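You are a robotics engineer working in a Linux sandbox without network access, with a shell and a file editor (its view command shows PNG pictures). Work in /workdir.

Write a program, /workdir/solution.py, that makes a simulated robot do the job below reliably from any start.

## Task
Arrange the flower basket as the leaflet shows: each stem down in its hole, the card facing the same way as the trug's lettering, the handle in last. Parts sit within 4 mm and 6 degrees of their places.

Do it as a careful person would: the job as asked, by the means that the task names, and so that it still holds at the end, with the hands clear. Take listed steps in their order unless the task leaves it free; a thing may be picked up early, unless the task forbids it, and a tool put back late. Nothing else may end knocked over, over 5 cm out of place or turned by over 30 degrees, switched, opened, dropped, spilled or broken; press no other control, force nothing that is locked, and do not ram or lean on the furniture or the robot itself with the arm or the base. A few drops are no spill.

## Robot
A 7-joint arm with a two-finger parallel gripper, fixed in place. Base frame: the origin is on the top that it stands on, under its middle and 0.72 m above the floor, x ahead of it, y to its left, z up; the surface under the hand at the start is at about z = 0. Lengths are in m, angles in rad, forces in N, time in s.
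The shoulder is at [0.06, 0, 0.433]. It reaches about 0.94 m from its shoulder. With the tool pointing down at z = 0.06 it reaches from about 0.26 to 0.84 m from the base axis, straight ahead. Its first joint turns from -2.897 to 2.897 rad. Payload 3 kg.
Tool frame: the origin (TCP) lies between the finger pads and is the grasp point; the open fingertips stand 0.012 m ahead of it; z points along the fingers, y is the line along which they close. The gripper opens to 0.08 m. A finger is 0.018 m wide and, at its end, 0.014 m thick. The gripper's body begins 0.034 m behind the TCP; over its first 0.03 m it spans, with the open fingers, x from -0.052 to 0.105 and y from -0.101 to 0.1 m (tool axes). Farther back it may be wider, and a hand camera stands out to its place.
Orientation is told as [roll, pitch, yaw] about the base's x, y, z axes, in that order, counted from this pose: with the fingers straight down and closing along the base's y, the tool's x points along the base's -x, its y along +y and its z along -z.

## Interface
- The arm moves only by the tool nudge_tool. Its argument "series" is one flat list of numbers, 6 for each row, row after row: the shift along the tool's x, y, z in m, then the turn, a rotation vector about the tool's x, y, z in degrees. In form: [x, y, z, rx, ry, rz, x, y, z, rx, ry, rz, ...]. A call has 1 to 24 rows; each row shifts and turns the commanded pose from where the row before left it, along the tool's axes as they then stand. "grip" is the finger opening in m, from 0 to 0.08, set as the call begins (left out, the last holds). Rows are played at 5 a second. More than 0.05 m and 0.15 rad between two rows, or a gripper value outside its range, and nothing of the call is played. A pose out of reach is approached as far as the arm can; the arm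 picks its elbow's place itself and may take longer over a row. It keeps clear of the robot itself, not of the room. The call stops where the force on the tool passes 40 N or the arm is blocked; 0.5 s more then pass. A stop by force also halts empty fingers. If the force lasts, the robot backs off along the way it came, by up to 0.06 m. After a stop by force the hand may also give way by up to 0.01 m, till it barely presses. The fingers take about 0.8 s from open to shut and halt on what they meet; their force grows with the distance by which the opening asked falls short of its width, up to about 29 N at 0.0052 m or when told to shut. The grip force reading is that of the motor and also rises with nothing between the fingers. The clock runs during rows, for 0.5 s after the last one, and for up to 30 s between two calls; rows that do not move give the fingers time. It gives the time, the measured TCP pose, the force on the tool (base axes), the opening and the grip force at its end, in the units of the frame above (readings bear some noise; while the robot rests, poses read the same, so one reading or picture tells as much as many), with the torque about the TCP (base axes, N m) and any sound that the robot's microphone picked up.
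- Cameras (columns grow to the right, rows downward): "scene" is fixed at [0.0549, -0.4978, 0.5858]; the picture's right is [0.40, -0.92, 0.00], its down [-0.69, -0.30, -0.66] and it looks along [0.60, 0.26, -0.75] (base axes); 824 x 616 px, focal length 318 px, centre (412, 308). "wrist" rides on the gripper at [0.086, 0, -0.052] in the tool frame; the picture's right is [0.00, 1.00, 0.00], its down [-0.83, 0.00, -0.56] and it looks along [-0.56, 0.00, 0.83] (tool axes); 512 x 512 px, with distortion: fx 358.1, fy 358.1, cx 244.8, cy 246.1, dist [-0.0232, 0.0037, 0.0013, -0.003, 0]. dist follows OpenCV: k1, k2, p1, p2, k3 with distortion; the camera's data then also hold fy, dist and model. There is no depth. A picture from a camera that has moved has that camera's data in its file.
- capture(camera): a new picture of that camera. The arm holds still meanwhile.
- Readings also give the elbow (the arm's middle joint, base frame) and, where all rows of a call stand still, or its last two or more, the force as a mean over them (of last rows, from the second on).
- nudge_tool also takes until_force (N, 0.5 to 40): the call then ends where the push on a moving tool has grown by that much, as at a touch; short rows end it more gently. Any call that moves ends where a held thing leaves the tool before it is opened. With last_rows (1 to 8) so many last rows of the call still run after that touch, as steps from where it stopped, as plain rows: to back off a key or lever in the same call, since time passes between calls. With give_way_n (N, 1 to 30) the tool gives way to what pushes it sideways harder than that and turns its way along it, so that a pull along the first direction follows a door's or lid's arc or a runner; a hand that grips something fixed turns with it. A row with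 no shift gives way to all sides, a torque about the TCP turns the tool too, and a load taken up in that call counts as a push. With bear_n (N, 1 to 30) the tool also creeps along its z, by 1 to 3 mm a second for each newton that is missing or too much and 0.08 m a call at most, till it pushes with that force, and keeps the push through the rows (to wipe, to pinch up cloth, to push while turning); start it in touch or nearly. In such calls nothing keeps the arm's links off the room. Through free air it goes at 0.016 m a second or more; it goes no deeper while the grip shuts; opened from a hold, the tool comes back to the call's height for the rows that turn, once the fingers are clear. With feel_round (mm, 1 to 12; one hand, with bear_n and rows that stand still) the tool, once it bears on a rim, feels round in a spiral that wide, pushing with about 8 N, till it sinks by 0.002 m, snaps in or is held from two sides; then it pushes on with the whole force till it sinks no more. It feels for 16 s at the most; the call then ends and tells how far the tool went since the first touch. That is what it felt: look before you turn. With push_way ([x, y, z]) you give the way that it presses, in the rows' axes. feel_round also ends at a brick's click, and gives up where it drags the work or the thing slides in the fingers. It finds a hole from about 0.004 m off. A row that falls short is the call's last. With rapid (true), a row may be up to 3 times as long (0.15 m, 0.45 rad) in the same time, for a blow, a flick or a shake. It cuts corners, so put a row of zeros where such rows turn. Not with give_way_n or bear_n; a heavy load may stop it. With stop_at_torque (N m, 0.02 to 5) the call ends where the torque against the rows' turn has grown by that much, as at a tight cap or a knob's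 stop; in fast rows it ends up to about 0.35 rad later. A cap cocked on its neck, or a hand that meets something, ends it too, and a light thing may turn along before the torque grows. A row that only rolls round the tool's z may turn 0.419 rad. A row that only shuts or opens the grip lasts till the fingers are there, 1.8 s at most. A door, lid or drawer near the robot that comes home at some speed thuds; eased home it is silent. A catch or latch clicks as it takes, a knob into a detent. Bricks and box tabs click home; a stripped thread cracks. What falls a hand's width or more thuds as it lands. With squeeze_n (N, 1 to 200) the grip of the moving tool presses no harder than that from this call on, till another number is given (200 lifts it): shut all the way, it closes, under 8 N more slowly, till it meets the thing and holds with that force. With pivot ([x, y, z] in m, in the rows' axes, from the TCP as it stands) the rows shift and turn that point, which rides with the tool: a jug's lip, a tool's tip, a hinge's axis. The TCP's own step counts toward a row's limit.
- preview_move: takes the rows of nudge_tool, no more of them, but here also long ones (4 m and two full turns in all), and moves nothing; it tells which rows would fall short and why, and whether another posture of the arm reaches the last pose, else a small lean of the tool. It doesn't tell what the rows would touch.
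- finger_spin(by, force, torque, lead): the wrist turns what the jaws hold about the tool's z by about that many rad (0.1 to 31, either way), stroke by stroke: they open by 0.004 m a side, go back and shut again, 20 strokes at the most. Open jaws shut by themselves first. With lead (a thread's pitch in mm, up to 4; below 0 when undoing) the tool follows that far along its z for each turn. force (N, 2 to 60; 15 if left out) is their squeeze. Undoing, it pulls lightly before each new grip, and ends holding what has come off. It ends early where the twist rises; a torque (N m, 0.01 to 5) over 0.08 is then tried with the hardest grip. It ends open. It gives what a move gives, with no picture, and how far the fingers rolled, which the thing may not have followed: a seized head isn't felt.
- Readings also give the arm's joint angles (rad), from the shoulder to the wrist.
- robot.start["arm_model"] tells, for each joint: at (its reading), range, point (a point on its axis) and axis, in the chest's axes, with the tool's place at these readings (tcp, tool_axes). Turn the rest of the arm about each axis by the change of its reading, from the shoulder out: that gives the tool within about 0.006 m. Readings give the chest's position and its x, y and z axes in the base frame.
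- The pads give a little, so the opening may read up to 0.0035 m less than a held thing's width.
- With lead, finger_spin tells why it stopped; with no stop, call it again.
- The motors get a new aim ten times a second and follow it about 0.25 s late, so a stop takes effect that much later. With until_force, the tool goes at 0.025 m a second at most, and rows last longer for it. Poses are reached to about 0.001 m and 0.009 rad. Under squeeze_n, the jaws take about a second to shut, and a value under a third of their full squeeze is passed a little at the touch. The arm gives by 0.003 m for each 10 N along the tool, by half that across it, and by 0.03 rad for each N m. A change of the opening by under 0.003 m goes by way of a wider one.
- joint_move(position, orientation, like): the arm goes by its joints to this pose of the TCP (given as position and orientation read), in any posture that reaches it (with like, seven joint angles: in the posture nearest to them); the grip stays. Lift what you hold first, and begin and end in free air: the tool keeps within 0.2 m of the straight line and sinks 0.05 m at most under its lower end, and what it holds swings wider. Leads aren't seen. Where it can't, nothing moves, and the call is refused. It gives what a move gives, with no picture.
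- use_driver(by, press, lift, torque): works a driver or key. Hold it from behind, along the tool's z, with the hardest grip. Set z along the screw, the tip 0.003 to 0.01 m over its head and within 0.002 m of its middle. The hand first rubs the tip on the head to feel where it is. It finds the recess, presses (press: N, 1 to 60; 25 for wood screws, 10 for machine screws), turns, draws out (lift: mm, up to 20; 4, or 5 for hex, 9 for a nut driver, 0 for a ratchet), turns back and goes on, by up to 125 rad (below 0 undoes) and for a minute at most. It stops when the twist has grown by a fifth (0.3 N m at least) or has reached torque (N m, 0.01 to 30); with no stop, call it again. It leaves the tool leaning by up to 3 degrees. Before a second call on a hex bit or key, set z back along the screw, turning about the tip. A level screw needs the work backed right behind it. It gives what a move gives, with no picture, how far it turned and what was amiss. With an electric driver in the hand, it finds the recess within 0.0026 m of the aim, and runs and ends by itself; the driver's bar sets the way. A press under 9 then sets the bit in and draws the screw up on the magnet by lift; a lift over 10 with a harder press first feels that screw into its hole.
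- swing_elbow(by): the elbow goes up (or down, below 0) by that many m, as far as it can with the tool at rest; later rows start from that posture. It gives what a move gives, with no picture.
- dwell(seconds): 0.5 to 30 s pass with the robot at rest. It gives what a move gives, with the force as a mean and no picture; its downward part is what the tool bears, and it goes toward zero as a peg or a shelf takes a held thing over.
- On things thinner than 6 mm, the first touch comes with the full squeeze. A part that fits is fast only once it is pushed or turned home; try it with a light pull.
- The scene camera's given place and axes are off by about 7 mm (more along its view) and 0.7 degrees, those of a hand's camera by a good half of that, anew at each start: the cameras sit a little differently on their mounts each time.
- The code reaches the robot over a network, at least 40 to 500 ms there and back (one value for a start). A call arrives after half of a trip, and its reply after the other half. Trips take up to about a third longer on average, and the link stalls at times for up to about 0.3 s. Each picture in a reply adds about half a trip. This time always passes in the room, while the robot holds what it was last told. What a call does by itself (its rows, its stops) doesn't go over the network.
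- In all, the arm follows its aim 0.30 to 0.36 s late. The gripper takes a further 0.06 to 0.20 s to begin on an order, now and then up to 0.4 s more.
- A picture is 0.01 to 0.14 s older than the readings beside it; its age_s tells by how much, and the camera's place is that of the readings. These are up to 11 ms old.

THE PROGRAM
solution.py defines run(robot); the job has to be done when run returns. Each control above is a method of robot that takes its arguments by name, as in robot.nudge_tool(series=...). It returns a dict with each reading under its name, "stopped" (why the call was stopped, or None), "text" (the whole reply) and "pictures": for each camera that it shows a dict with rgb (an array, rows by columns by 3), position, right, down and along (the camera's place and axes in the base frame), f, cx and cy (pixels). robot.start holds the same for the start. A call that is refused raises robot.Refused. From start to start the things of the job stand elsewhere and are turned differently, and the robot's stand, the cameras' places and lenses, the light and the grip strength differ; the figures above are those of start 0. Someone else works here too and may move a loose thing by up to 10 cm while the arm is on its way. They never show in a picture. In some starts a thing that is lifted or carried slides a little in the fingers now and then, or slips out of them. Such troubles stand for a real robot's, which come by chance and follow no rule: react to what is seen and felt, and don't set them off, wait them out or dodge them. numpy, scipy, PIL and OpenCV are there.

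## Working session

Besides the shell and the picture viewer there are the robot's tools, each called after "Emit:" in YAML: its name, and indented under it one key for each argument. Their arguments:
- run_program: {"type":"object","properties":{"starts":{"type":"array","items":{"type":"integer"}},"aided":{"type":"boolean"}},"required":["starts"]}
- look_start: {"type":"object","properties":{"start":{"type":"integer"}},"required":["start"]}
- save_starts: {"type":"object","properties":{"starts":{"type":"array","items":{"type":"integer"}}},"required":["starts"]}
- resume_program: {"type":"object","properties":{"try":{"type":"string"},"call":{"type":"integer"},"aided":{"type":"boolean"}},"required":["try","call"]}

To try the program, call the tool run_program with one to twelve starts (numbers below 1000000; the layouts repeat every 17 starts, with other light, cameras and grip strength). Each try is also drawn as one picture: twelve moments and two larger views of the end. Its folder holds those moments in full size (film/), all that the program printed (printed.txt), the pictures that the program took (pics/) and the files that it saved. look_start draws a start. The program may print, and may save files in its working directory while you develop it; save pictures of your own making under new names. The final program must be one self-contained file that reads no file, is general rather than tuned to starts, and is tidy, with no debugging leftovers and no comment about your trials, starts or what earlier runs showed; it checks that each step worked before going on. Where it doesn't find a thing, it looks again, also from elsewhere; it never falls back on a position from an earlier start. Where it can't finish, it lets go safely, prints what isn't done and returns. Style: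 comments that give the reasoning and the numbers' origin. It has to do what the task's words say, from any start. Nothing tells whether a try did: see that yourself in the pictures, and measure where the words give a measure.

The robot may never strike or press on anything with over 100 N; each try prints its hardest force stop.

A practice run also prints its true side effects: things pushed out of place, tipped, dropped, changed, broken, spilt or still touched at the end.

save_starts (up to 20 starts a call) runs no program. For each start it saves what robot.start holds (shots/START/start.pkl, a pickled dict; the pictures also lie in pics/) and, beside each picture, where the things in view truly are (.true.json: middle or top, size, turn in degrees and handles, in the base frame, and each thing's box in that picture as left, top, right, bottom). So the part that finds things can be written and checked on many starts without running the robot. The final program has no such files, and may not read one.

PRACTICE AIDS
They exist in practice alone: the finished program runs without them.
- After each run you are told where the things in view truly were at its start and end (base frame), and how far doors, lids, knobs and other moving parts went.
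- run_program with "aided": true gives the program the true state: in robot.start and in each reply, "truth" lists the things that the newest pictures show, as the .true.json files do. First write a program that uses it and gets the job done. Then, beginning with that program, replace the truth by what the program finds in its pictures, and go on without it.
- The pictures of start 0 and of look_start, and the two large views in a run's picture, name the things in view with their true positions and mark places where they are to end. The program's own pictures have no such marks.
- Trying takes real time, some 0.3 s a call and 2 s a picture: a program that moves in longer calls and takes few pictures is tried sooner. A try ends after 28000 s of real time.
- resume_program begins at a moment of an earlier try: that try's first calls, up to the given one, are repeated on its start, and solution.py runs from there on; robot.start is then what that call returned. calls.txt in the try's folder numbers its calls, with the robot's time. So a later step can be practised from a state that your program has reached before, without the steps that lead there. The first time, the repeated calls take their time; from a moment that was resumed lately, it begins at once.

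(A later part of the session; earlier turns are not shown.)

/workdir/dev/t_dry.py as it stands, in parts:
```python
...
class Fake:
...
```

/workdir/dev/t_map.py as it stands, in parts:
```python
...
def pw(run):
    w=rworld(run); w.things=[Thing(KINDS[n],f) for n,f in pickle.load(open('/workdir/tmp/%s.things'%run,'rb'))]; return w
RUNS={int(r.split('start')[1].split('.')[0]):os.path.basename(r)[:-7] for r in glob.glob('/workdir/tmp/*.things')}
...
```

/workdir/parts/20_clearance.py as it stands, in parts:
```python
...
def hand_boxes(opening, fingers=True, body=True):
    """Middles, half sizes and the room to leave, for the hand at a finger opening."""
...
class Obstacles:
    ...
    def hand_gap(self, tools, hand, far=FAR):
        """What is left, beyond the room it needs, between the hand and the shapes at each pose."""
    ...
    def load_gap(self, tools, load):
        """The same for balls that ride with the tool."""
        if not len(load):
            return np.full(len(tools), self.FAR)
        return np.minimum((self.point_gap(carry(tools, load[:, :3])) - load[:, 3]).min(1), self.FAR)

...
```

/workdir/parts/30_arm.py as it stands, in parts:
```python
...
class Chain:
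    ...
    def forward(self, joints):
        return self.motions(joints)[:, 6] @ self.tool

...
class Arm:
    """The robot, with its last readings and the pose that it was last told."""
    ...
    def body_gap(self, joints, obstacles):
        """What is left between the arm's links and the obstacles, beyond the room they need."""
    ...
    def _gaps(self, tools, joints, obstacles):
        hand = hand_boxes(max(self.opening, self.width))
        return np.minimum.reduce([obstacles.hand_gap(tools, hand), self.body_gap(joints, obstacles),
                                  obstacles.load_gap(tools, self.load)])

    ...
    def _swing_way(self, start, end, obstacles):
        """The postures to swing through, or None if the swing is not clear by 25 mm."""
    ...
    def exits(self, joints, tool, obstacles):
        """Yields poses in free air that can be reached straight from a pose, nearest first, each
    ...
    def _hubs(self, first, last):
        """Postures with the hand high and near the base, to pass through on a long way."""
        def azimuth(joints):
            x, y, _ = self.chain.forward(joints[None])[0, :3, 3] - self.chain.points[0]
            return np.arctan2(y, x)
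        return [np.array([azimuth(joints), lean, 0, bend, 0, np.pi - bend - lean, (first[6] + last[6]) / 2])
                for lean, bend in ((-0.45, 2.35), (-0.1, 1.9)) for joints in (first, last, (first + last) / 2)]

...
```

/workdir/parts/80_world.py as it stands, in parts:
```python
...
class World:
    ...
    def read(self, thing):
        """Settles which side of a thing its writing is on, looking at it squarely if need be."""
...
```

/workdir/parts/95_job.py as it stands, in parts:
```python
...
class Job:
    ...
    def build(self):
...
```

```bash
cd /workdir; grep -v "START\|FINAL\|guesses\|sweep" runs/013_start0/log.txt | cut -c1-260
```

```text
[0|0|7] PLAN brick in the trug 0.291 <brick [ 0.205 -0.728  0.037] z[-0.  0.  1.] err[-0.1 -0.3 -0. ] dtilt0 dyaw-179.6> 0/w54/z54/o80
[4|9|8] stays <brick [ 0.205 -0.728  0.037] z[-0.  0.  1.] err[-0.1 -0.3 -0. ] dtilt0 dyaw-179.6> <brick [ 0.205 -0.728  0.037] z[-0.  0.  1.] err[-0.1 -0.4 -0. ] dtilt0 dyaw-179.6> 1 0.838 1 0.000166 0.72
[6|14|8] reached <brick [ 0.205 -0.728  0.037] z[-0.  0.  1.] err[-0.1 -0.4 -0. ] dtilt0 dyaw-179.6> [-0.8  0.6  0.6] [-0.3 -0.2 -0.8]
[7|16|8] gripped 0.0533 0.054
[10|21|8] gauge <brick [ 0.176 -0.7    0.135] z[-0. -0.  1.] err[ 0.  -0.8 -0.1] dtilt0 dyaw0.3> <brick [ 0.175 -0.7    0.135] z[0.02 0.   1.  ] err[-0.9 -1.  -0.1] dtilt1 dyaw0.5> 1.25 0.986 0.932 [-0.  -0.5 -0. ] [ 1.1  0.1 -0.3] 0.0533
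[14|30|11] gauge <brick [ 0.202 -0.425  0.112] z[0. 0. 1.] err[ 0.6 -1.3  0.3] dtilt-1 dyaw0.5> <brick [ 0.202 -0.425  0.112] z[0. 0. 1.] err[ 0.6 -1.5 -0. ] dtilt-1 dyaw0.4> 1.14 0.884 0.932 [-0.  -0.1  0.3] [0.2 0.1 0.1] 0.0533
[16|32|12] stays <trug [ 0.238 -0.426  0.025] z[0. 0. 1.] err[-0.2 -1.2  0. ] dtilt0 dyaw-0.3> <trug [ 0.238 -0.426  0.025] z[0. 0. 1.] err[-0.2 -1.2  0. ] dtilt0 dyaw-0.3> 2 0 0 1.24e-16 0.02
[21|38|12] above <brick [ 0.238 -0.425  0.084] z[-0.  0.  1.] err[ 0.4 -1.4 -1. ] dtilt-1 dyaw-0.2>
[23|45|12] felt <brick [ 0.239 -0.425  0.041] z[0. 0. 1.] err[ 0.8 -1.4 -0.9] dtilt-1 dyaw-0.2> [1.  0.6] depth 37.9 of 0.038 [-0.4  1.6  2.9]
[30|58|14] stays <trug [ 0.238 -0.426  0.025] z[0. 0. 1.] err[-0.2 -1.2  0. ] dtilt0 dyaw-0.3> <trug [ 0.238 -0.426  0.025] z[0. 0. 1.] err[-0.1 -1.3  0. ] dtilt0 dyaw-0.3> 2 0.975 0.856 0.000131 0.669
[30|58|14] stays <brick [ 0.238 -0.426  0.041] z[0. 0. 1.] err[-0.1 -2.3  0. ] dtilt0 dyaw-0.3> <brick [ 0.238 -0.425  0.041] z[0. 0. 1.] err[-0.1 -1.4  0. ] dtilt0 dyaw-0.3> 2 0.756 0.568 0.000941 0.96
[30|58|16] PLAN pink rose in hole 2 of the front row 0.947 <pink rose [ 0.152 -0.257  0.01 ] z[-0.74  0.63  0.24] err[-0.5 -1.1  1.2] dtilt-1> 75/w30/z63/o46
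[34|67|18] stays <pink rose [ 0.152 -0.257  0.01 ] z[-0.74  0.63  0.24] err[-0.5 -1.1  1.2] dtilt-1> <pink rose [ 0.153 -0.255  0.01 ] z[-0.74  0.63  0.24] err[0.5 0.5 1.1] dtilt-1> 1 0.901 1 0.00191 0.745
[36|72|18] reached <pink rose [ 0.153 -0.255  0.01 ] z[-0.74  0.63  0.24] err[0.5 0.5 1.1] dtilt-1> [-0.2  1.6  0.4] [ 0.4 -0.5  0.3]
[37|74|18] gripped 0.0139 0.03
[40|79|18] gauge other 0.659 0.734
[40|79|18] gauge <pink rose [ 0.153 -0.255  0.121] z[-0.73  0.63  0.24] err[ 0.7 -0.8 -0.3] dtilt-1> <pink rose [ 0.152 -0.255  0.121] z[-0.73  0.64  0.24] err[ 0.5 -1.  -0.3] dtilt-1> 0.659 0.391 0.64 [-0.1  0.2 -0. ] [-0.   0.   0.1] 0.0139
[44|93|21] gauge other 0.562 0.489
[44|93|21] gauge <pink rose [ 0.2   -0.447  0.17 ] z[-0.  0.  1.] err[-0.4 -0.3 -0.3] dtilt-1> <pink rose [ 0.199 -0.447  0.17 ] z[-0.  0.  1.] err[-0.5 -0.3 -0.1] dtilt-1> 0.562 0.391 0.64 [-0.2  0.1 -0.1] [ 0.  0. -0.] 0.0139
[46|95|22] stays <trug [ 0.238 -0.426  0.025] z[0. 0. 1.] err[-0.1 -1.3  0. ] dtilt0 dyaw-0.3> <trug [ 0.238 -0.426  0.025] z[0. 0. 1.] err[-0.1 -1.3  0. ] dtilt0 dyaw-0.3> 2 0 0 1.59e-16 0.02
[46|95|22] stays <brick [ 0.238 -0.425  0.041] z[0. 0. 1.] err[-0.1 -1.4  0. ] dtilt0 dyaw-0.3> <brick [ 0.238 -0.425  0.041] z[0. 0. 1.] err[-0.1 -1.1  0. ] dtilt0 dyaw-0.6> 2 0.788 1 0.000793 0.109
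[51|101|22] above <pink rose [ 0.199 -0.445  0.111] z[-0.  0.  1.] err[-0.4  0.3  0.2] dtilt-1>
[53|108|22] felt <pink rose [ 0.199 -0.445  0.078] z[-0.  0.  1.] err[ 0.1  0.5 -0.4] dtilt-1> [-0.8  0.1] depth 28.4 of 0.028 [-0.7 -0.3  3.4]
[60|120|24] stays <trug [ 0.238 -0.426  0.025] z[0. 0. 1.] err[-0.1 -1.3  0. ] dtilt0 dyaw-0.3> <trug [ 0.238 -0.426  0.025] z[0. 0. 1.] err[-0.1 -0.5  0. ] dtilt0 dyaw-0.2> 2 0.925 0.782 0.000806 0.423
[60|120|24] stays <brick [ 0.238 -0.424  0.041] z[0. 0. 1.] err[0.8 1.6 0. ] dtilt0 dyaw-0.5> <brick [ 0.238 -0.425  0.041] z[0. 0. 1.] err[0.6 0.9 0. ] dtilt0 dyaw-0.1> 2 0.69 0.638 0.00154 0.872
[60|120|24] stays <pink rose [ 0.2   -0.445  0.078] z[0. 0. 1.] err[ 0.5 -0.1  0. ] dtilt-3> <pink rose [ 0.199 -0.445  0.078] z[-0.    0.01  1.  ] err[ 0.3  0.2 -0.1] dtilt-3> 2 0.829 1 0.000656 0.911
[60|120|25] PLAN daisy in hole 2 of the back row inf None None
[60|120|26] LAY ANEW <daisy [ 0.414 -0.269  0.012] z[-0.41 -0.89  0.19] err[-0.8 -1.   0. ] dtilt0> rim/w13/z102/o29R 1.05
[64|130|27] stays <daisy [ 0.414 -0.269  0.012] z[-0.41 -0.89  0.19] err[-0.8 -1.   0. ] dtilt0> <daisy [ 0.414 -0.269  0.012] z[-0.41 -0.89  0.19] err[-0.8 -0.7  0. ] dtilt0> 1 0.784 1 0.000438 0.51
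[66|135|27] reached <daisy [ 0.414 -0.269  0.012] z[-0.41 -0.89  0.19] err[-0.8 -0.7  0. ] dtilt0> [-0.2  0.7  0.6] [ 0.3 -0.6  0.5]
[67|136|27] gripped 0.0115 0.013
[70|140|27] gauge other 0.487 0.509
[70|140|27] gauge <daisy [ 0.416 -0.269  0.123] z[-0.41 -0.89  0.19] err[1.1 6.4 7.2] dtilt7> <daisy [ 0.417 -0.269  0.125] z[-0.42 -0.89  0.18] err[2.3 6.1 8.6] dtilt8> 0.487 0.321 0.762 [-0.8 -0.  -0.9] [-0.6 -0.   0.6] 0.0069
[73|150|32] gauge other 0.184 0.237
[73|150|32] gauge <daisy [ 0.046 -0.584  0.063] z[-0.49 -0.85  0.19] err[2.2 5.7 9.5] dtilt8> <daisy [ 0.046 -0.584  0.063] z[-0.49 -0.85  0.19] err[2.3 5.6 9.4] dtilt8> 0.184 0.128 0.762 [-0.  0. -0.] [0.  0.  0.1] 0.0065
[74|153|32]   stopped nudge_tool stopped in row 10: the force on the tool changed by as much as was asked; the commanded po [-0.1, -0.8, 1.4]
[81|164|35] settle <daisy [ 0.047 -0.59   0.012] z[-0.52 -0.83  0.19] err[ 0.  -0.8  1. ] dtilt-1> 2 0.749 0.901 [0.74 0.75 0.83 0.48 0.83 0.53]
[81|164|39] PLAN daisy in hole 2 of the back row 0.306 <daisy [ 0.047 -0.59   0.012] z[-0.52 -0.83  0.19] err[ 0.  -0.8  1. ] dtilt-1> 45/w40/z102/o56
[84|174|40] stays <daisy [ 0.047 -0.59   0.012] z[-0.52 -0.83  0.19] err[ 0.  -0.8  1. ] dtilt-1> <daisy [ 0.046 -0.59   0.012] z[-0.51 -0.84  0.19] err[-0.9 -0.6  1.1] dtilt-1> 1 0.849 1 0.00122 0.613
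[86|178|40] reached <daisy [ 0.046 -0.59   0.012] z[-0.51 -0.84  0.19] err[-0.9 -0.6  1.1] dtilt-1> [-0.7 -0.4  0.3] [-0.6  0.4  0.3]
[87|180|40] gripped 0.0187 0.04
[89|183|40] gauge other 0.421 0.589
[89|183|40] gauge <daisy [ 0.046 -0.589  0.052] z[-0.51 -0.84  0.19] err[-0.8 -2.4  0.5] dtilt-0> <daisy [ 0.047 -0.59   0.052] z[-0.52 -0.83  0.2 ] err[-0.1 -2.9  0.2] dtilt-0> 0.421 0.368 0.781 [-0.1  0.4  0. ] [-0.4 -0.2  0.4] 0.0184
[91|191|42] gauge other 0.417 0.255
[91|191|42] gauge <daisy [ 0.18  -0.397  0.181] z[ 0. -0.  1.] err[-0.7 -0.1  3.1] dtilt-1> <daisy [ 0.18  -0.397  0.181] z[0. 0. 1.] err[-0.5 -0.3  3. ] dtilt-1> 0.417 0.371 0.775 [ 0.1 -0.2 -0. ] [ 0.   0.2 -0. ] 0.0184
[93|193|42] stays <trug [ 0.238 -0.426  0.025] z[0. 0. 1.] err[-0.1 -0.5  0. ] dtilt0 dyaw-0.2> <trug [ 0.238 -0.426  0.025] z[0. 0. 1.] err[ 0.  -0.6  0. ] dtilt0 dyaw-0.2> 2 0.333 0.375 0.000249 0.0644
[103|212|49] stays <trug [ 0.238 -0.426  0.025] z[0. 0. 1.] err[-0.1 -0.5  0. ] dtilt0 dyaw-0.2> <trug [ 0.238 -0.426  0.025] z[0. 0. 1.] err[-0.5 -1.4  0. ] dtilt0 dyaw-0.4> 3 0.889 0.983 0.00126 0.727
[103|212|49] stays <brick [ 0.237 -0.426  0.041] z[0. 0. 1.] err[0.3 0.1 0. ] dtilt0 dyaw-0.2> <brick [ 0.237 -0.426  0.041] z[0. 0. 1.] err[ 0.1 -0.5  0. ] dtilt0 dyaw-0.3> 3 0.921 0.695 0.00078 0.912
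[103|212|49] stays <pink rose [ 0.431 -0.47   0.015] z[-0.62 -0.78  0.  ] err[ 0.  -0.3  0.1] dtilt-0> <pink rose [ 0.431 -0.47   0.015] z[-0.62 -0.78  0.  ] err[-0.2 -0.3  0.1] dtilt-0> 2 0.959 1 0.000228 0.671
[103|212|49] stays <pink rose [ 0.199 -0.446  0.078] z[-0.    0.01  1.  ] err[-0.3 -1.  -0.1] dtilt-3> <pink rose [ 0.199 -0.445  0.078] z[0.   0.02 1.  ] err[ 0.1 -0.4 -0. ] dtilt-2> 3 0.993 1 0.00126 0.968
[105|217|51] gauge other 0.41 0.262
[105|217|51] gauge <daisy [ 0.18  -0.398  0.182] z[-0. -0.  1.] err[-0.4 -0.4  2.6] dtilt-1> <daisy [ 0.18  -0.398  0.182] z[-0. -0.  1.] err[-0.4 -0.2  2.7] dtilt-1> 0.41 0.366 0.774 [-0.1  0.1 -0. ] [ 0.1 -0.2 -0.1] 0.0183
[107|219|51] stays <trug [ 0.238 -0.426  0.025] z[0. 0. 1.] err[-0.5 -1.4  0. ] dtilt0 dyaw-0.4> <trug [ 0.238 -0.426  0.025] z[0. 0. 1.] err[-0.5 -1.4  0. ] dtilt0 dyaw-0.4> 2 0 0 1.32e-15 0.0644
[107|219|51] stays <brick [ 0.237 -0.426  0.041] z[0. 0. 1.] err[ 0.1 -0.5  0. ] dtilt0 dyaw-0.3> <brick [ 0.237 -0.426  0.041] z[0. 0. 1.] err[0. 0. 0.] dtilt0 dyaw-0.1> 2 0.516 1 0.000964 0.0644
[112|226|51] above <daisy [ 0.196 -0.413  0.129] z[ 0. -0.  1.] err[-0.4 -0.2  3.4] dtilt-1>
[114|232|51]   stopped nudge_tool stopped in row 13: the force on the tool changed by as much as was asked; the commanded po [0.4, -0.4, 1.8]
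[114|232|51] felt <daisy [ 0.195 -0.413  0.099] z[ 0. -0.  1.] err[-0.6  0.2  2.9] dtilt-1> [1.4 0.5] depth 25.1 of 0.028 [ 0.4 -0.4  1.8]
[121|243|53] stays <trug [ 0.238 -0.426  0.025] z[0. 0. 1.] err[-0.5 -1.4  0. ] dtilt0 dyaw-0.4> <trug [ 0.238 -0.425  0.025] z[0. 0. 1.] err[-0.  -0.4  0. ] dtilt0 dyaw-0.2> 2 0.897 0.801 0.00161 0.561
[121|243|53] stays <brick [ 0.237 -0.425  0.041] z[0. 0. 1.] err[0.5 1.  0. ] dtilt0 dyaw0.2> <brick [ 0.238 -0.426  0.041] z[0. 0. 1.] err[0.5 0.2 0. ] dtilt0 dyaw0.3> 2 0.628 0.479 0.000983 0.86
[121|243|53] stays <daisy [ 0.196 -0.414  0.096] z[0. 0. 1.] err[ 2.  -0.3  0. ] dtilt-2> <daisy [ 0.195 -0.414  0.096] z[-0.01  0.    1.  ] err[ 1.3 -0.2 -0.1] dtilt-1> 2 0.177 1 0.00122 0.369
[121|243|53] MISHAP the daisy is not in its place
[126|251|54] stays <trug [ 0.238 -0.425  0.025] z[0. 0. 1.] err[-0.  -0.4  0. ] dtilt0 dyaw-0.2> <trug [ 0.238 -0.426  0.025] z[0. 0. 1.] err[-0.3 -1.3  0. ] dtilt0 dyaw-0.3> 2 0.915 1 0.00128 0.685
[126|251|55] stays <brick [ 0.237 -0.427  0.041] z[0. 0. 1.] err[ 0.2 -0.7  0. ] dtilt0 dyaw0.2> <brick [ 0.237 -0.427  0.041] z[0. 0. 1.] err[ 0.2 -0.7  0. ] dtilt0 dyaw0.0> 2 0.728 0.761 0.000302 0.76
[126|251|55] stays <pink rose [ 0.431 -0.47   0.015] z[-0.62 -0.78  0.  ] err[-0.2 -0.3  0.1] dtilt-0> <pink rose [ 0.431 -0.47   0.015] z[-0.62 -0.79  0.  ] err[-0.1 -0.3  0. ] dtilt-0> 2 0.979 1 0.000164 0.605
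[126|251|55] stays <pink rose [ 0.199 -0.446  0.078] z[0.   0.02 1.  ] err[ 0.3 -0.8 -0. ] dtilt-2> <pink rose [ 0.199 -0.445  0.078] z[0.   0.03 1.  ] err[ 0.2 -0.4 -0. ] dtilt-1> 2 0.824 1 0.000827 0.903
[130|259|57] settle <daisy [ 0.192 -0.158  0.068] z[ 0.48 -0.14 -0.87] FALSE? dtilt71> 2 0.54 0.363 [-0.21  0.17  0.1 ]
[134|268|60] settle <daisy [ 0.2   -0.404  0.091] z[-0.1  -0.12  0.99] err[ 6.  10.4 -5.1] dtilt7> 2 0.377 0.427 [-0.16  0.18 -0.01]
[138|276|62] settle <daisy [ 0.487 -0.332  0.09 ] z[-0.64  0.42 -0.65] FALSE? dtilt128> 2 0.223 0.0841 [-0.17]
[138|276|62] settle <daisy [ 0.464 -0.301  0.106] z[-0.48 -0.27  0.84] FALSE? dtilt31> 2 0.0854 0.131 [-0.21 -0.15 -0.19]
[146|294|69] settle <daisy [ 0.191 -0.407  0.194] z[-0.   -0.18 -0.98] FALSE? dtilt168> 2 0.248 0.222 [-0.17 -0.1  -0.03]
[153|308|71] settle <daisy [0.195 0.115 0.109] z[-0.25  0.92 -0.29] FALSE? dtilt28> 2 0.0934 0.0293 [-0.29 -0.25]
[155|312|73] settle <daisy [0.188 0.116 0.112] z[-0.45  0.88 -0.18] FALSE? dtilt21> 2 0.0634 0.0227 [-0.3  -0.26 -0.28]
[162|325|76] settle <daisy [ 0.473 -0.505  0.087] z[ 0.04  0.28 -0.96] FALSE? dtilt162> 2 0.0984 0.0278 [-0.21]
[189|378|91] settle <daisy [ 0.191 -0.407  0.194] z[-0.   -0.18 -0.98] FALSE? dtilt168> 2 0.248 0.222 [-0.16 -0.1  -0.03]
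[226|467|114] settle <daisy [ 0.191 -0.407  0.194] z[-0.   -0.18 -0.98] FALSE? dtilt168> 2 0.248 0.222 [-0.16 -0.1  -0.03]
[226|467|114] Traceback (most recent call last):
  File "solution.py", line 2545, in run
    job.build()
    ~~~~~~~~~^^
  File "solution.py", line 2471, in build
    self.advance(slot)
    ~~~~~~~~~~~~^^^^^^
  File "solution.py", line 2563, in advance
    if _S['t']>400: raise Trouble('time')
                    ^^^^^^^^^^^^^^^^^^^^^
<run_path>.Trouble: time

[226|467|114] cpu 114
```

```bash
cd /workdir; cat > dev/lg.sh <<'E'
#!/bin/bash
# condensed log
grep -v "START\|FINAL\|guesses\|sweep\|gauge other" runs/$1/log.txt | sed -E 's/ z\[[^]]*\]//g; s/(stays) <[^>]*> /\1 /; s/(gauge) <[^>]*> /\1 /; s/  +/ /g; s/; the commanded po//; s/stopped nudge_tool stopped in/stop/; s/the force on the tool changed by as much as was asked/touch/' | cut -c1-${2:-200}
E
chmod +x dev/lg.sh; for k in 3 8 5; do echo == $k; dev/lg.sh 013_start$k | head -24; done
```

```text
== 3
[0|0|8] PLAN brick in the trug 1.45 <brick [ 0.28 -0.062 0.037] err[-1.3 0.5 -0. ] dtilt0 dyaw-0.1> 12/w54/z54/o80
[2|8|13] MISHAP the arm found no way
[2|8|18] PLAN brick in the trug 1.45 <brick [ 0.28 -0.062 0.037] err[-1.3 0.5 -0. ] dtilt0 dyaw-0.1> 12/w54/z54/o80
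[3|18|22] MISHAP the arm found no way
[3|18|27] PLAN brick in the trug 1.45 <brick [ 0.28 -0.062 0.037] err[-1.3 0.5 -0. ] dtilt0 dyaw-0.1> 12/w54/z54/o80
[4|29|31] MISHAP the arm found no way
[4|29|35] PLAN brick in the trug 1.45 <brick [ 0.28 -0.062 0.037] err[-1.3 0.5 -0. ] dtilt0 dyaw-0.1> 12/w54/z54/o80
[5|38|39] MISHAP the arm found no way
[5|38|42] PLAN brick in the trug 1.45 <brick [ 0.28 -0.062 0.037] err[-1.3 0.5 -0. ] dtilt0 dyaw-0.1> 12/w54/z54/o80
[6|46|45] MISHAP the arm found no way
[6|46|48] PLAN brick in the trug 1.45 <brick [ 0.28 -0.062 0.037] err[-1.3 0.5 -0. ] dtilt0 dyaw-0.1> 12/w54/z54/o80
[7|54|52] MISHAP the arm found no way
[7|54|57] PLAN brick in the trug 1.45 <brick [ 0.28 -0.062 0.037] err[-1.3 0.5 -0. ] dtilt0 dyaw-0.1> 12/w54/z54/o80
[8|63|60] MISHAP the arm found no way
[8|63|60] Traceback (most recent call last):
 File "solution.py", line 2545, in run
 job.build()
 ~~~~~~~~~^^
 File "solution.py", line 2462, in build
 raise Trouble("a step failed too often")
<run_path>.Trouble: a step failed too often

[8|63|60] cpu 60.3
== 8
[0|0|9] PLAN brick in the trug 0.94 <brick [ 0.348 -0.098 0.037] err[-1.2 -0.1 -0. ] dtilt0 dyaw0.5> -12/w54/z54/o80
[1|6|15] MISHAP the arm found no way
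[1|6|20] PLAN brick in the trug 0.94 <brick [ 0.348 -0.098 0.037] err[-1.2 -0.1 -0. ] dtilt0 dyaw0.5> -12/w54/z54/o80
[2|18|25] MISHAP the arm found no way
[2|18|31] PLAN brick in the trug 0.94 <brick [ 0.348 -0.098 0.037] err[-1.2 -0.1 -0. ] dtilt0 dyaw0.5> -12/w54/z54/o80
[3|30|36] MISHAP the arm found no way
[3|30|41] PLAN brick in the trug 0.94 <brick [ 0.348 -0.098 0.037] err[-1.2 -0.1 -0. ] dtilt0 dyaw0.5> -12/w54/z54/o80
[4|41|46] MISHAP the arm found no way
[4|41|51] PLAN brick in the trug 0.94 <brick [ 0.348 -0.098 0.037] err[-1.2 -0.1 -0. ] dtilt0 dyaw0.5> -12/w54/z54/o80
[5|51|55] MISHAP the arm found no way
[5|51|60] PLAN brick in the trug 0.94 <brick [ 0.348 -0.098 0.037] err[-1.2 -0.1 -0. ] dtilt0 dyaw0.5> -12/w54/z54/o80
[6|62|64] MISHAP the arm found no way
[6|62|69] PLAN brick in the trug 0.94 <brick [ 0.348 -0.098 0.037] err[-1.2 -0.1 -0. ] dtilt0 dyaw0.5> -12/w54/z54/o80
[7|72|74] MISHAP the arm found no way
[7|72|74] Traceback (most recent call last):
 File "solution.py", line 2545, in run
 job.build()
 ~~~~~~~~~^^
 File "solution.py", line 2462, in build
 raise Trouble("a step failed too often")
<run_path>.Trouble: a step failed too often

[7|72|74] cpu 73.8
== 5
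[0|0|17] PLAN brick in the trug 0.992 <brick [0.279 0.044 0.037] err[-0.2 0.9 -0. ] dtilt0 dyaw-179.8> 12/w54/z54/o80
[5|24|18] stays <brick [0.279 0.044 0.037] err[-0.1 0.7 0. ] dtilt0 dyaw-179.9> 1 1 1 0.000361 0.664
[7|29|18] reached <brick [0.279 0.044 0.037] err[-0.1 0.7 0. ] dtilt0 dyaw-179.9> [-0.6 -0.4 0.7] [1. 0.2 0.3]
[8|31|18] gripped 0.0534 0.054
[11|37|19] gauge <brick [0.28 0.044 0.218] err[-0.2 1. -0.2] dtilt0 dyaw0.2> 1.3 1 1 [ 0. -0.1 -0.1] [ 0.2 0.1 -0. ] 0.0534
[11|37|39] MISHAP the arm found no way
[11|37|39] Traceback (most recent call last):
 File "solution.py", line 2545, in run
 job.build()
 ~~~~~~~~~^^
 File "solution.py", line 2464, in build
 self.empty_hand()
 ~~~~~~~~~~~~~~~^^
 File "solution.py", line 2452, in empty_hand
 self.hand.put_down(*self.resting_places(thing.kind))
 ~~~~~~~~~~~~~~~~~~~^^^^^^^^^^^^
 File "solution.py", line 2374, in resting_places
 frames = np.concatenate([shifted(lying(kind, np.zeros(3), yaw), spots) for yaw in np.arange(12) * np.pi / 6])
 ~~~~~^^^^^^^^^^^^^^^^^^^^^^^^
 File "solution.py", line 1053, in lying
 low, high, radius = kind.drum
 ^^^^^^^^^^^^^^^^^
TypeError: cannot unpack non-iterable NoneType object
```

```bash
cd /workdir; cat dev/t_map.py; for k in 4 6; do echo == $k; dev/lg.sh 013_start$k | grep -v "stays <trug\|stays <brick" | head -34; done; head -30 runs/013_start3/calls.txt | cut -c1-200
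```

```text
exec(open('/workdir/dev/lib.py').read())
def topmap(w,size=640,c=None,r=0.55):
    im=np.full((size,size,3),40,np.uint8)
    pts=np.concatenate([t.points for t in w.things]+[np.zeros((1,3))]); c=(pts.min(0)+pts.max(0))/2 if c is None else c
    px=lambda P:np.round(np.stack([size/2-(P[...,1]-c[1])*size/2/r,size/2-(P[...,0]-c[0])*size/2/r],-1)).astype(np.int32)
    def bx(f,h,col,fill=False):
        P=cv2.convexHull(px(carry(f,corners(-h,h))))
        cv2.fillConvexPoly(im,P,col) if fill else cv2.polylines(im,[P],True,col,1)
    for f,h in w.walls.boxes: bx(f,h,(70,70,70) if h[2]>0.6 else (50,60,80),True)
    for f,h in STAND.boxes: bx(f,h,(200,200,200))
    for t in w.things:
        col=PAL.get(t.kind.marks[0][0],(255,255,255)); s=t.shape()
        for f,h in s.boxes: bx(f,h,col)
        for b in s.balls: cv2.circle(im,tuple(map(int,px(b[:3]))),max(1,int(b[3]*size/2/r)),col,-1)
    T=w.one(TRUG).frame; cv2.line(im,*[tuple(map(int,p)) for p in px(carry(T,[(-0.05,-0.04,0),(0.05,-0.04,0)]))],(0,255,255),2)
    return im
def pw(run):
    w=rworld(run); w.things=[Thing(KINDS[n],f) for n,f in pickle.load(open('/workdir/tmp/%s.things'%run,'rb'))]; return w
RUNS={int(r.split('start')[1].split('.')[0]):os.path.basename(r)[:-7] for r in glob.glob('/workdir/tmp/*.things')}
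if __name__=='__main__' and 'map' in sys.argv[0]:
    ims=[]
    for k in sys.argv[1:]:
        im=topmap(pw(RUNS[int(k)]),600); cv2.putText(im,k,(5,20),0,0.7,(255,255,255)); ims.append(im)
    cv2.imwrite('/workdir/tmp/a.png',np.vstack([np.hstack(ims[i:i+3]) for i in range(0,len(ims),3)]))
== 4
[0|0|6] PLAN brick in the trug 0.313 <brick [ 0.703 -0.426 0.037] err[-0.3 0.4 0. ] dtilt0 dyaw-179.7> 0/w54/z54/o80
[6|16|7] reached <brick [ 0.703 -0.426 0.037] err[-0.1 0. 0. ] dtilt0 dyaw-179.8> [0.8 0.8 0.6] [0.6 0.2 0.8]
[7|18|7] gripped 0.0537 0.054
[10|23|8] gauge <brick [ 0.664 -0.425 0.136] err[ 0.1 -0.1 0.1] dtilt0 dyaw0.3> 1.17 0.959 1 [ 0. 0. -0.4] [-0.1 0.1 0.1] 0.0537
[14|32|10] gauge <brick [ 0.553 -0.088 0.175] err[ 0.5 -0.4 0.1] dtilt0 dyaw0.2> 1.11 0.898 1 [-0. 0. 0.1] [0. 0. 0.] 0.0537
[21|41|11] above <brick [ 0.554 -0.09 0.084] err[-0.2 0.2 0.5] dtilt0 dyaw-0.3>
[23|48|11] felt <brick [ 0.554 -0.09 0.041] err[ 0.1 -0.4 0.2] dtilt0 dyaw-0.4> [ 0.7 -0.2] depth 37.8 of 0.038 [-0.2 -0.5 0.6]
[30|63|14] PLAN pink rose in hole 2 of the front row inf None None
[30|63|15] LAY ANEW <pink rose [ 0.222 -0.002 0.01 ] err[-0.2 -0.4 0.1] dtilt-1> 90/w30/z63/o41 2.55
[35|75|16] stays <pink rose [ 0.222 -0.002 0.01 ] err[0. 0.2 0.1] dtilt-1> 1 0.822 1 0.000769 0.85
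[37|80|16] reached <pink rose [ 0.222 -0.002 0.01 ] err[0. 0.2 0.1] dtilt-1> [ 0.2 -0.1 1.1] [ 0. -0.2 1.1]
[38|82|16] gripped 0.0135 0.03
[41|87|17] gauge <pink rose [0.251 0.01 0.116] err[11.5 15.6 -1.6] dtilt-8> 0.0712 0.0317 0.663 [ 0. -0. -0.] [-0. -0. 0.] 0.0129
[42|87|23] REFUSED joint_move it found no way there; nothing moved
[43|87|25] REFUSED joint_move it found no way there; nothing moved
[44|87|28] REFUSED joint_move it found no way there; nothing moved
[44|87|28] MISHAP the arm found no way
[45|87|34] REFUSED joint_move it found no way there; nothing moved
[46|87|37] REFUSED joint_move it found no way there; nothing moved
[47|87|39] REFUSED joint_move it found no way there; nothing moved
[47|87|40] MISHAP the arm found no way
[48|87|46] REFUSED joint_move it found no way there; nothing moved
[49|87|49] REFUSED joint_move it found no way there; nothing moved
[50|87|51] REFUSED joint_move it found no way there; nothing moved
[50|87|51] MISHAP the arm found no way
[51|87|58] REFUSED joint_move it found no way there; nothing moved
[52|87|61] REFUSED joint_move it found no way there; nothing moved
[53|87|63] REFUSED joint_move it found no way there; nothing moved
[53|87|63] MISHAP the arm found no way
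[54|87|69] REFUSED joint_move it found no way there; nothing moved
[55|87|71] REFUSED joint_move it found no way there; nothing moved
[56|87|73] REFUSED joint_move it found no way there; nothing moved
[56|87|73] MISHAP the arm found no way
[57|87|79] REFUSED joint_move it found no way there; nothing moved
== 6
[0|0|6] PLAN brick in the trug 0.656 <brick [ 0.462 -0.112 0.029] err[-0. -0.6 0. ] dtilt0 dyaw0.1> -12/w54/z54/o80
[5|12|6] reached <brick [ 0.462 -0.111 0.029] err[0.1 0.1 0. ] dtilt0 dyaw0.1> [0.1 0.4 0.1] [0.1 0.2 0. ]
[6|13|6] gripped 0.0532 0.054
[9|18|6] gauge <brick [ 0.462 -0.111 0.138] err[ 0.9 0.4 -0.5] dtilt0 dyaw0.0> 1.16 0.949 1 [ 0. -0.1 -0.1] [0.1 0. 0.1] 0.0532
[11|21|8] gauge <brick [0.387 0.082 0.152] err[ 0.9 -0.4 0.1] dtilt-1 dyaw0.3> 1.17 0.963 0.915 [ 0.1 -0.1 -0.3] [ 0.3 0.1 -0. ] 0.0532
[15|26|8] above <brick [ 0.388 -0.034 0.084] err[ 0.6 -0.5 0.4] dtilt-1 dyaw0.4>
[17|33|8] stop row 17: touch [-0.4, 1.2, 1.0]
[17|33|8] felt <brick [ 0.388 -0.035 0.041] err[-0.1 0.1 0.3] dtilt0 dyaw0.3> [-0.1 -0.4] depth 37.7 of 0.038 [-0.4 1.2 1. ]
[24|44|12] PLAN card in hole 3 of the front row inf None None
[24|44|21] PLAN card in hole 3 of the front row 1.41 <card [ 0.121 -0.237 0.045] err[-0.3 -0.7 -0. ] dtilt-1 dyaw0.8> 5/w40/z66/o58
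[26|58|25] MISHAP the arm found no way
[26|58|27] PLAN card in hole 3 of the front row inf None None
[26|58|35] PLAN card in hole 3 of the front row 1.41 <card [ 0.121 -0.237 0.045] err[-0.3 -0.7 -0. ] dtilt-1 dyaw0.8> 5/w40/z66/o58
[27|73|40] MISHAP the arm found no way
[27|73|41] PLAN card in hole 3 of the front row inf None None
[27|73|49] PLAN card in hole 3 of the front row 1.41 <card [ 0.121 -0.237 0.045] err[-0.3 -0.7 -0. ] dtilt-1 dyaw0.8> 5/w40/z66/o58
[28|88|53] MISHAP the arm found no way
[28|88|55] PLAN card in hole 3 of the front row inf None None
[28|88|63] PLAN card in hole 3 of the front row 1.41 <card [ 0.121 -0.237 0.045] err[-0.3 -0.7 -0. ] dtilt-1 dyaw0.8> 5/w40/z66/o58
[29|103|67] MISHAP the arm found no way
[29|103|69] PLAN card in hole 3 of the front row inf None None
[29|103|78] PLAN card in hole 3 of the front row 1.41 <card [ 0.121 -0.237 0.045] err[-0.3 -0.7 -0. ] dtilt-1 dyaw0.8> 5/w40/z66/o58
[30|118|82] MISHAP the arm found no way
[30|118|84] PLAN card in hole 3 of the front row inf None None
[30|118|93] PLAN card in hole 3 of the front row 1.41 <card [ 0.121 -0.237 0.045] err[-0.3 -0.7 -0. ] dtilt-1 dyaw0.8> 5/w40/z66/o58
[31|134|97] MISHAP the arm found no way
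[31|134|99] PLAN card in hole 3 of the front row inf None None
[31|134|106] PLAN card in hole 3 of the front row 1.41 <card [ 0.121 -0.237 0.045] err[-0.3 -0.7 -0. ] dtilt-1 dyaw0.8> 5/w40/z66/o58
[32|148|110] MISHAP the arm found no way
[32|148|110] Traceback (most recent call last):
 File "solution.py", line 2545, in run
 job.build()
 ~~~~~~~~~^^
 File "solution.py", line 2462, in build
1 6.9 s nudge_tool
2 8.2 s nudge_tool
3 18.4 s nudge_tool
4 28.6 s nudge_tool
5 38.3 s nudge_tool
6 46.5 s nudge_tool
7 53.8 s nudge_tool
8 63.4 s nudge_tool
```

```bash
cd /workdir; export OMP_NUM_THREADS=1; cat > dev/t_route.py <<'E'
exec(open('/workdir/dev/t_dry.py').read())
def dbg(arm,joints,tool,ob,onward):
    print(' now',arm.joints.round(2),arm.aim[:3,3].round(3),arm.aim[:3,2].round(2)); print(' goal',joints.round(2),tool[:3,3].round(3),tool[:3,2].round(2))
    A=list(arm.exits(arm.joints,arm.aim,ob)); B=list(arm.exits(joints,tool,ob))
    for n,L in(('A',A),('B',B)):
        for l,q,T in L: print('  exit',n,l,q.round(2),T[:3,3].round(3))
    for (l,q,T),(l2,q2,T2) in itertools.product(A[-2:],B[-2:]):
        share=np.linspace(0,1,40)[:,None]; P=q+share*(q2-q); Ts=arm.chain.forward(P); hand=hand_boxes(max(arm.opening,arm.width))
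        print('  ',l,l2,'hand %.3f body %.3f load %.3f'%(ob.hand_gap(Ts,hand).min(),arm.body_gap(P,ob).min(),ob.load_gap(Ts,arm.load).min()))
    if A and B:
      for h in arm._hubs(A[-1][1],B[-1][1]): print('  hub',h.round(2),arm.chain.forward(h[None])[0,:3,3].round(2),arm._gaps(arm.chain.forward(h[None]),h[None],ob).round(3),arm._swing_way(A[-1][1],h,ob) is not None,arm._swing_way(h,B[-1][1],ob) is not None)
_route=Arm.route
class Stop(Exception): pass
def route(s,joints,tool,ob,onward=()):
    r=_route(s,joints,tool,ob,onward)
    if r is None and len(onward): dbg(s,joints,tool,ob,onward); raise Stop
    return r
Arm.route=route
for k in sys.argv[1:]:
    w=pw(RUNS[int(k)]); R=Fake(int(k)); T0=time.process_time(); job=Job(R); job.world.things=w.things; job.world.walls=w.walls; job.world.unseen=0.08
    print('LAYOUT',k); Job.save_hemmed_in=lambda s:None
    if k=='6': STEPS=STEPS[:2]
    else: STEPS=STEPS[:1]
    try: job.build()
    except Stop: pass
E
(timeout 280 python3 dev/t_route.py 3 8 > tmp/a.txt 2>&1 &  timeout 280 python3 dev/t_route.py 6 5 > tmp/b.txt 2>&1; wait); cat tmp/a.txt tmp/b.txt | cut -c1-200; python3 dev/t_map.py 3 8 5 6 4 1
```

```text
LAYOUT 3
  [0|4] PLAN brick in the trug 1.45 <brick [ 0.28  -0.062  0.058]> 12/w54/z54/o80
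 now [ 1.01 -0.5   0.58  2.5   0.3   1.09  1.39] [0.032 0.41  0.429] [ 0.  0. -1.]
 goal [ 1.12  0.45 -0.72  2.88  2.37  0.12 -0.78] [ 0.274 -0.05   0.128] [ 0.09 -0.19 -0.98]
  exit A 0.0 [ 1.01 -0.5   0.58  2.5   0.3   1.09  1.39] [0.032 0.41  0.429]
  exit A 0.07 [ 1.   -0.51  0.55  2.33  0.27  1.27  1.4 ] [0.031 0.42  0.498]
  exit A 0.14 [ 0.98 -0.48  0.53  2.13  0.24  1.44  1.42] [0.03  0.431 0.567]
  exit A 0.22 [ 0.98 -0.5   0.47  1.94  0.22  1.65  1.42] [0.032 0.41  0.649]
  exit A 0.32 [ 0.95 -0.37  0.48  1.56  0.18  1.9   1.47] [0.032 0.41  0.749]
  exit B 0.07 [ 1.03  0.31 -0.94  2.92  2.15  0.06 -0.9 ] [ 0.274 -0.112  0.159]
   0.22 0.07 hand -0.024 body 0.033 load 0.060
   0.32 0.07 hand -0.024 body 0.048 load 0.060
  hub [ 1.64 -0.45  0.    2.35  0.    1.24  0.28] [0.03 0.41 0.5 ] [0.025] True False
  hub [-0.48 -0.45  0.    2.35  0.    1.24  0.28] [ 0.43 -0.19  0.5 ] [-0.055] False False
  hub [ 0.96 -0.45  0.    2.35  0.    1.24  0.28] [0.3  0.34 0.5 ] [0.048] True False
  hub [ 1.64 -0.1   0.    1.9   0.    1.34  0.28] [0.02 0.53 0.54] [0.06] True False
  hub [-0.48 -0.1   0.    1.9   0.    1.34  0.28] [ 0.53 -0.25  0.54] [-0.121] False False
  hub [ 0.96 -0.1   0.    1.9   0.    1.34  0.28] [0.36 0.44 0.54] [0.06] True False
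LAYOUT 8
  [0|5] PLAN brick in the trug 0.94 <brick [ 0.348 -0.098  0.058]> -12/w54/z54/o80
 now [ 0.81 -0.03  0.02  2.26  0.    0.92  0.83] [0.408 0.38  0.376] [ 0.  0. -1.]
 goal [-0.75  0.25  0.29  2.81 -1.61  0.25 -0.49] [ 0.347 -0.084  0.128] [ 0.01 -0.21 -0.98]
  exit A 0.0 [ 0.81 -0.03  0.02  2.26  0.    0.92  0.83] [0.408 0.38  0.376]
  exit A 0.07 [ 0.81 -0.11  0.02  2.15  0.    1.1   0.83] [0.408 0.38  0.446]
  exit A 0.14 [ 0.81 -0.14  0.01  2.01  0.    1.27  0.83] [0.408 0.38  0.516]
  exit A 0.22 [ 0.81 -0.14  0.01  1.81  0.    1.48  0.83] [0.408 0.38  0.596]
  exit A 0.32 [ 0.81 -0.06  0.02  1.45  0.    1.75  0.83] [0.408 0.38  0.696]
  exit B 0.07 [-0.87  0.06  0.18  2.94 -1.56  0.17 -0.75] [ 0.303 -0.128  0.159]
   0.22 0.07 hand -0.008 body 0.071 load 0.060
   0.32 0.07 hand -0.040 body 0.039 load 0.060
  hub [ 0.83 -0.45  0.    2.35  0.    1.24  0.04] [0.34 0.31 0.5 ] [0.06] True False
  hub [-0.49 -0.45  0.    2.35  0.    1.24  0.04] [ 0.43 -0.19  0.5 ] [0.057] True False
  hub [-0.08 -0.45  0.    2.35  0.    1.24  0.04] [ 0.47 -0.03  0.5 ] [0.06] True False
  hub [ 0.83 -0.1   0.    1.9   0.    1.34  0.04] [0.42 0.39 0.54] [0.06] True False
  hub [-0.49 -0.1   0.    1.9   0.    1.34  0.04] [ 0.53 -0.25  0.54] [-0.003] False False
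  hub [-0.08 -0.1   0.    1.9   0.    1.34  0.04] [ 0.59 -0.04  0.54] [-0.001] False False
LAYOUT 6
  [0|3] PLAN brick in the trug 0.656 <brick [ 0.462 -0.112  0.05 ]> -12/w54/z54/o80
  [38|10] PLAN card in hole 3 of the front row inf None None
  [38|17] PLAN card in hole 3 of the front row 1.41 <card [ 0.12  -0.236  0.068]> 5/w40/z66/o58
 now [-0.11  0.35 -0.12  2.3  -0.    1.01 -1.74] [ 0.462 -0.106  0.181] [-0.49  0.07 -0.87]
 goal [-2.1   0.28  0.36  2.84 -2.29  0.03  1.32] [ 0.112 -0.228  0.132] [ 0.07 -0.07 -1.  ]
  exit A 0.0 [-0.11  0.35 -0.12  2.3  -0.    1.01 -1.74] [ 0.462 -0.106  0.181]
  exit A 0.07 [-0.11  0.19 -0.13  2.29 -0.02  1.17 -1.73] [ 0.462 -0.106  0.251]
  exit A 0.14 [-0.1   0.06 -0.14  2.25 -0.04  1.34 -1.73] [ 0.462 -0.106  0.321]
  exit A 0.22 [-0.1  -0.04 -0.13  2.16 -0.05  1.54 -1.72] [ 0.462 -0.106  0.401]
  exit A 0.32 [-0.1  -0.1  -0.13  1.97 -0.05  1.79 -1.73] [ 0.462 -0.106  0.501]
  exit B 0.07 [-1.76  0.14 -0.23  2.86 -2.27 -0.16  1.08] [ 0.05  -0.228  0.164]
   0.22 0.07 hand -0.023 body 0.033 load 0.060
   0.32 0.07 hand -0.021 body 0.030 load 0.060
  hub [-0.26 -0.45  0.    2.35  0.    1.24 -0.32] [ 0.46 -0.11  0.5 ] [0.06] True False
  hub [-1.62 -0.45  0.    2.35  0.    1.24 -0.32] [ 0.04 -0.41  0.5 ] [-0.024] False False
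  hub [-1.27 -0.45  0.    2.35  0.    1.24 -0.32] [ 0.18 -0.4   0.5 ] [0.06] True False
  hub [-0.26 -0.1   0.    1.9   0.    1.34 -0.32] [ 0.57 -0.14  0.54] [0.054] True False
  hub [-1.62 -0.1   0.    1.9   0.    1.34 -0.32] [ 0.04 -0.53  0.54] [-0.114] False False
  hub [-1.27 -0.1   0.    1.9   0.    1.34 -0.32] [ 0.22 -0.51  0.54] [0.024] False False
LAYOUT 5
  [0|14] PLAN brick in the trug 0.992 <brick [0.279 0.044 0.058]> 12/w54/z54/o80
   SHORT [ 0.2742 -0.0269  0.1703]
 now [ 1.38  0.51 -0.52  2.84  2.07  0.08  0.06] [0.278 0.045 0.109] [ 0.07 -0.2  -0.98]
 goal [ 1.22  0.31  0.2   2.42  0.34  0.46 -1.95] [0.122 0.482 0.184] [-0.21  0.02 -0.98]
  exit B 0.0 [ 1.22  0.31  0.2   2.42  0.34  0.46 -1.95] [0.122 0.482 0.184]
  exit B 0.07 [ 1.21  0.13  0.19  2.43  0.32  0.63 -1.91] [0.122 0.482 0.254]
  exit B 0.14 [ 1.21 -0.02  0.18  2.39  0.3   0.81 -1.87] [0.122 0.482 0.324]
  exit B 0.22 [ 1.2  -0.14  0.17  2.3   0.27  1.02 -1.83] [0.122 0.482 0.404]
  exit B 0.32 [ 1.19 -0.22  0.16  2.13  0.25  1.27 -1.78] [0.122 0.482 0.504]
```

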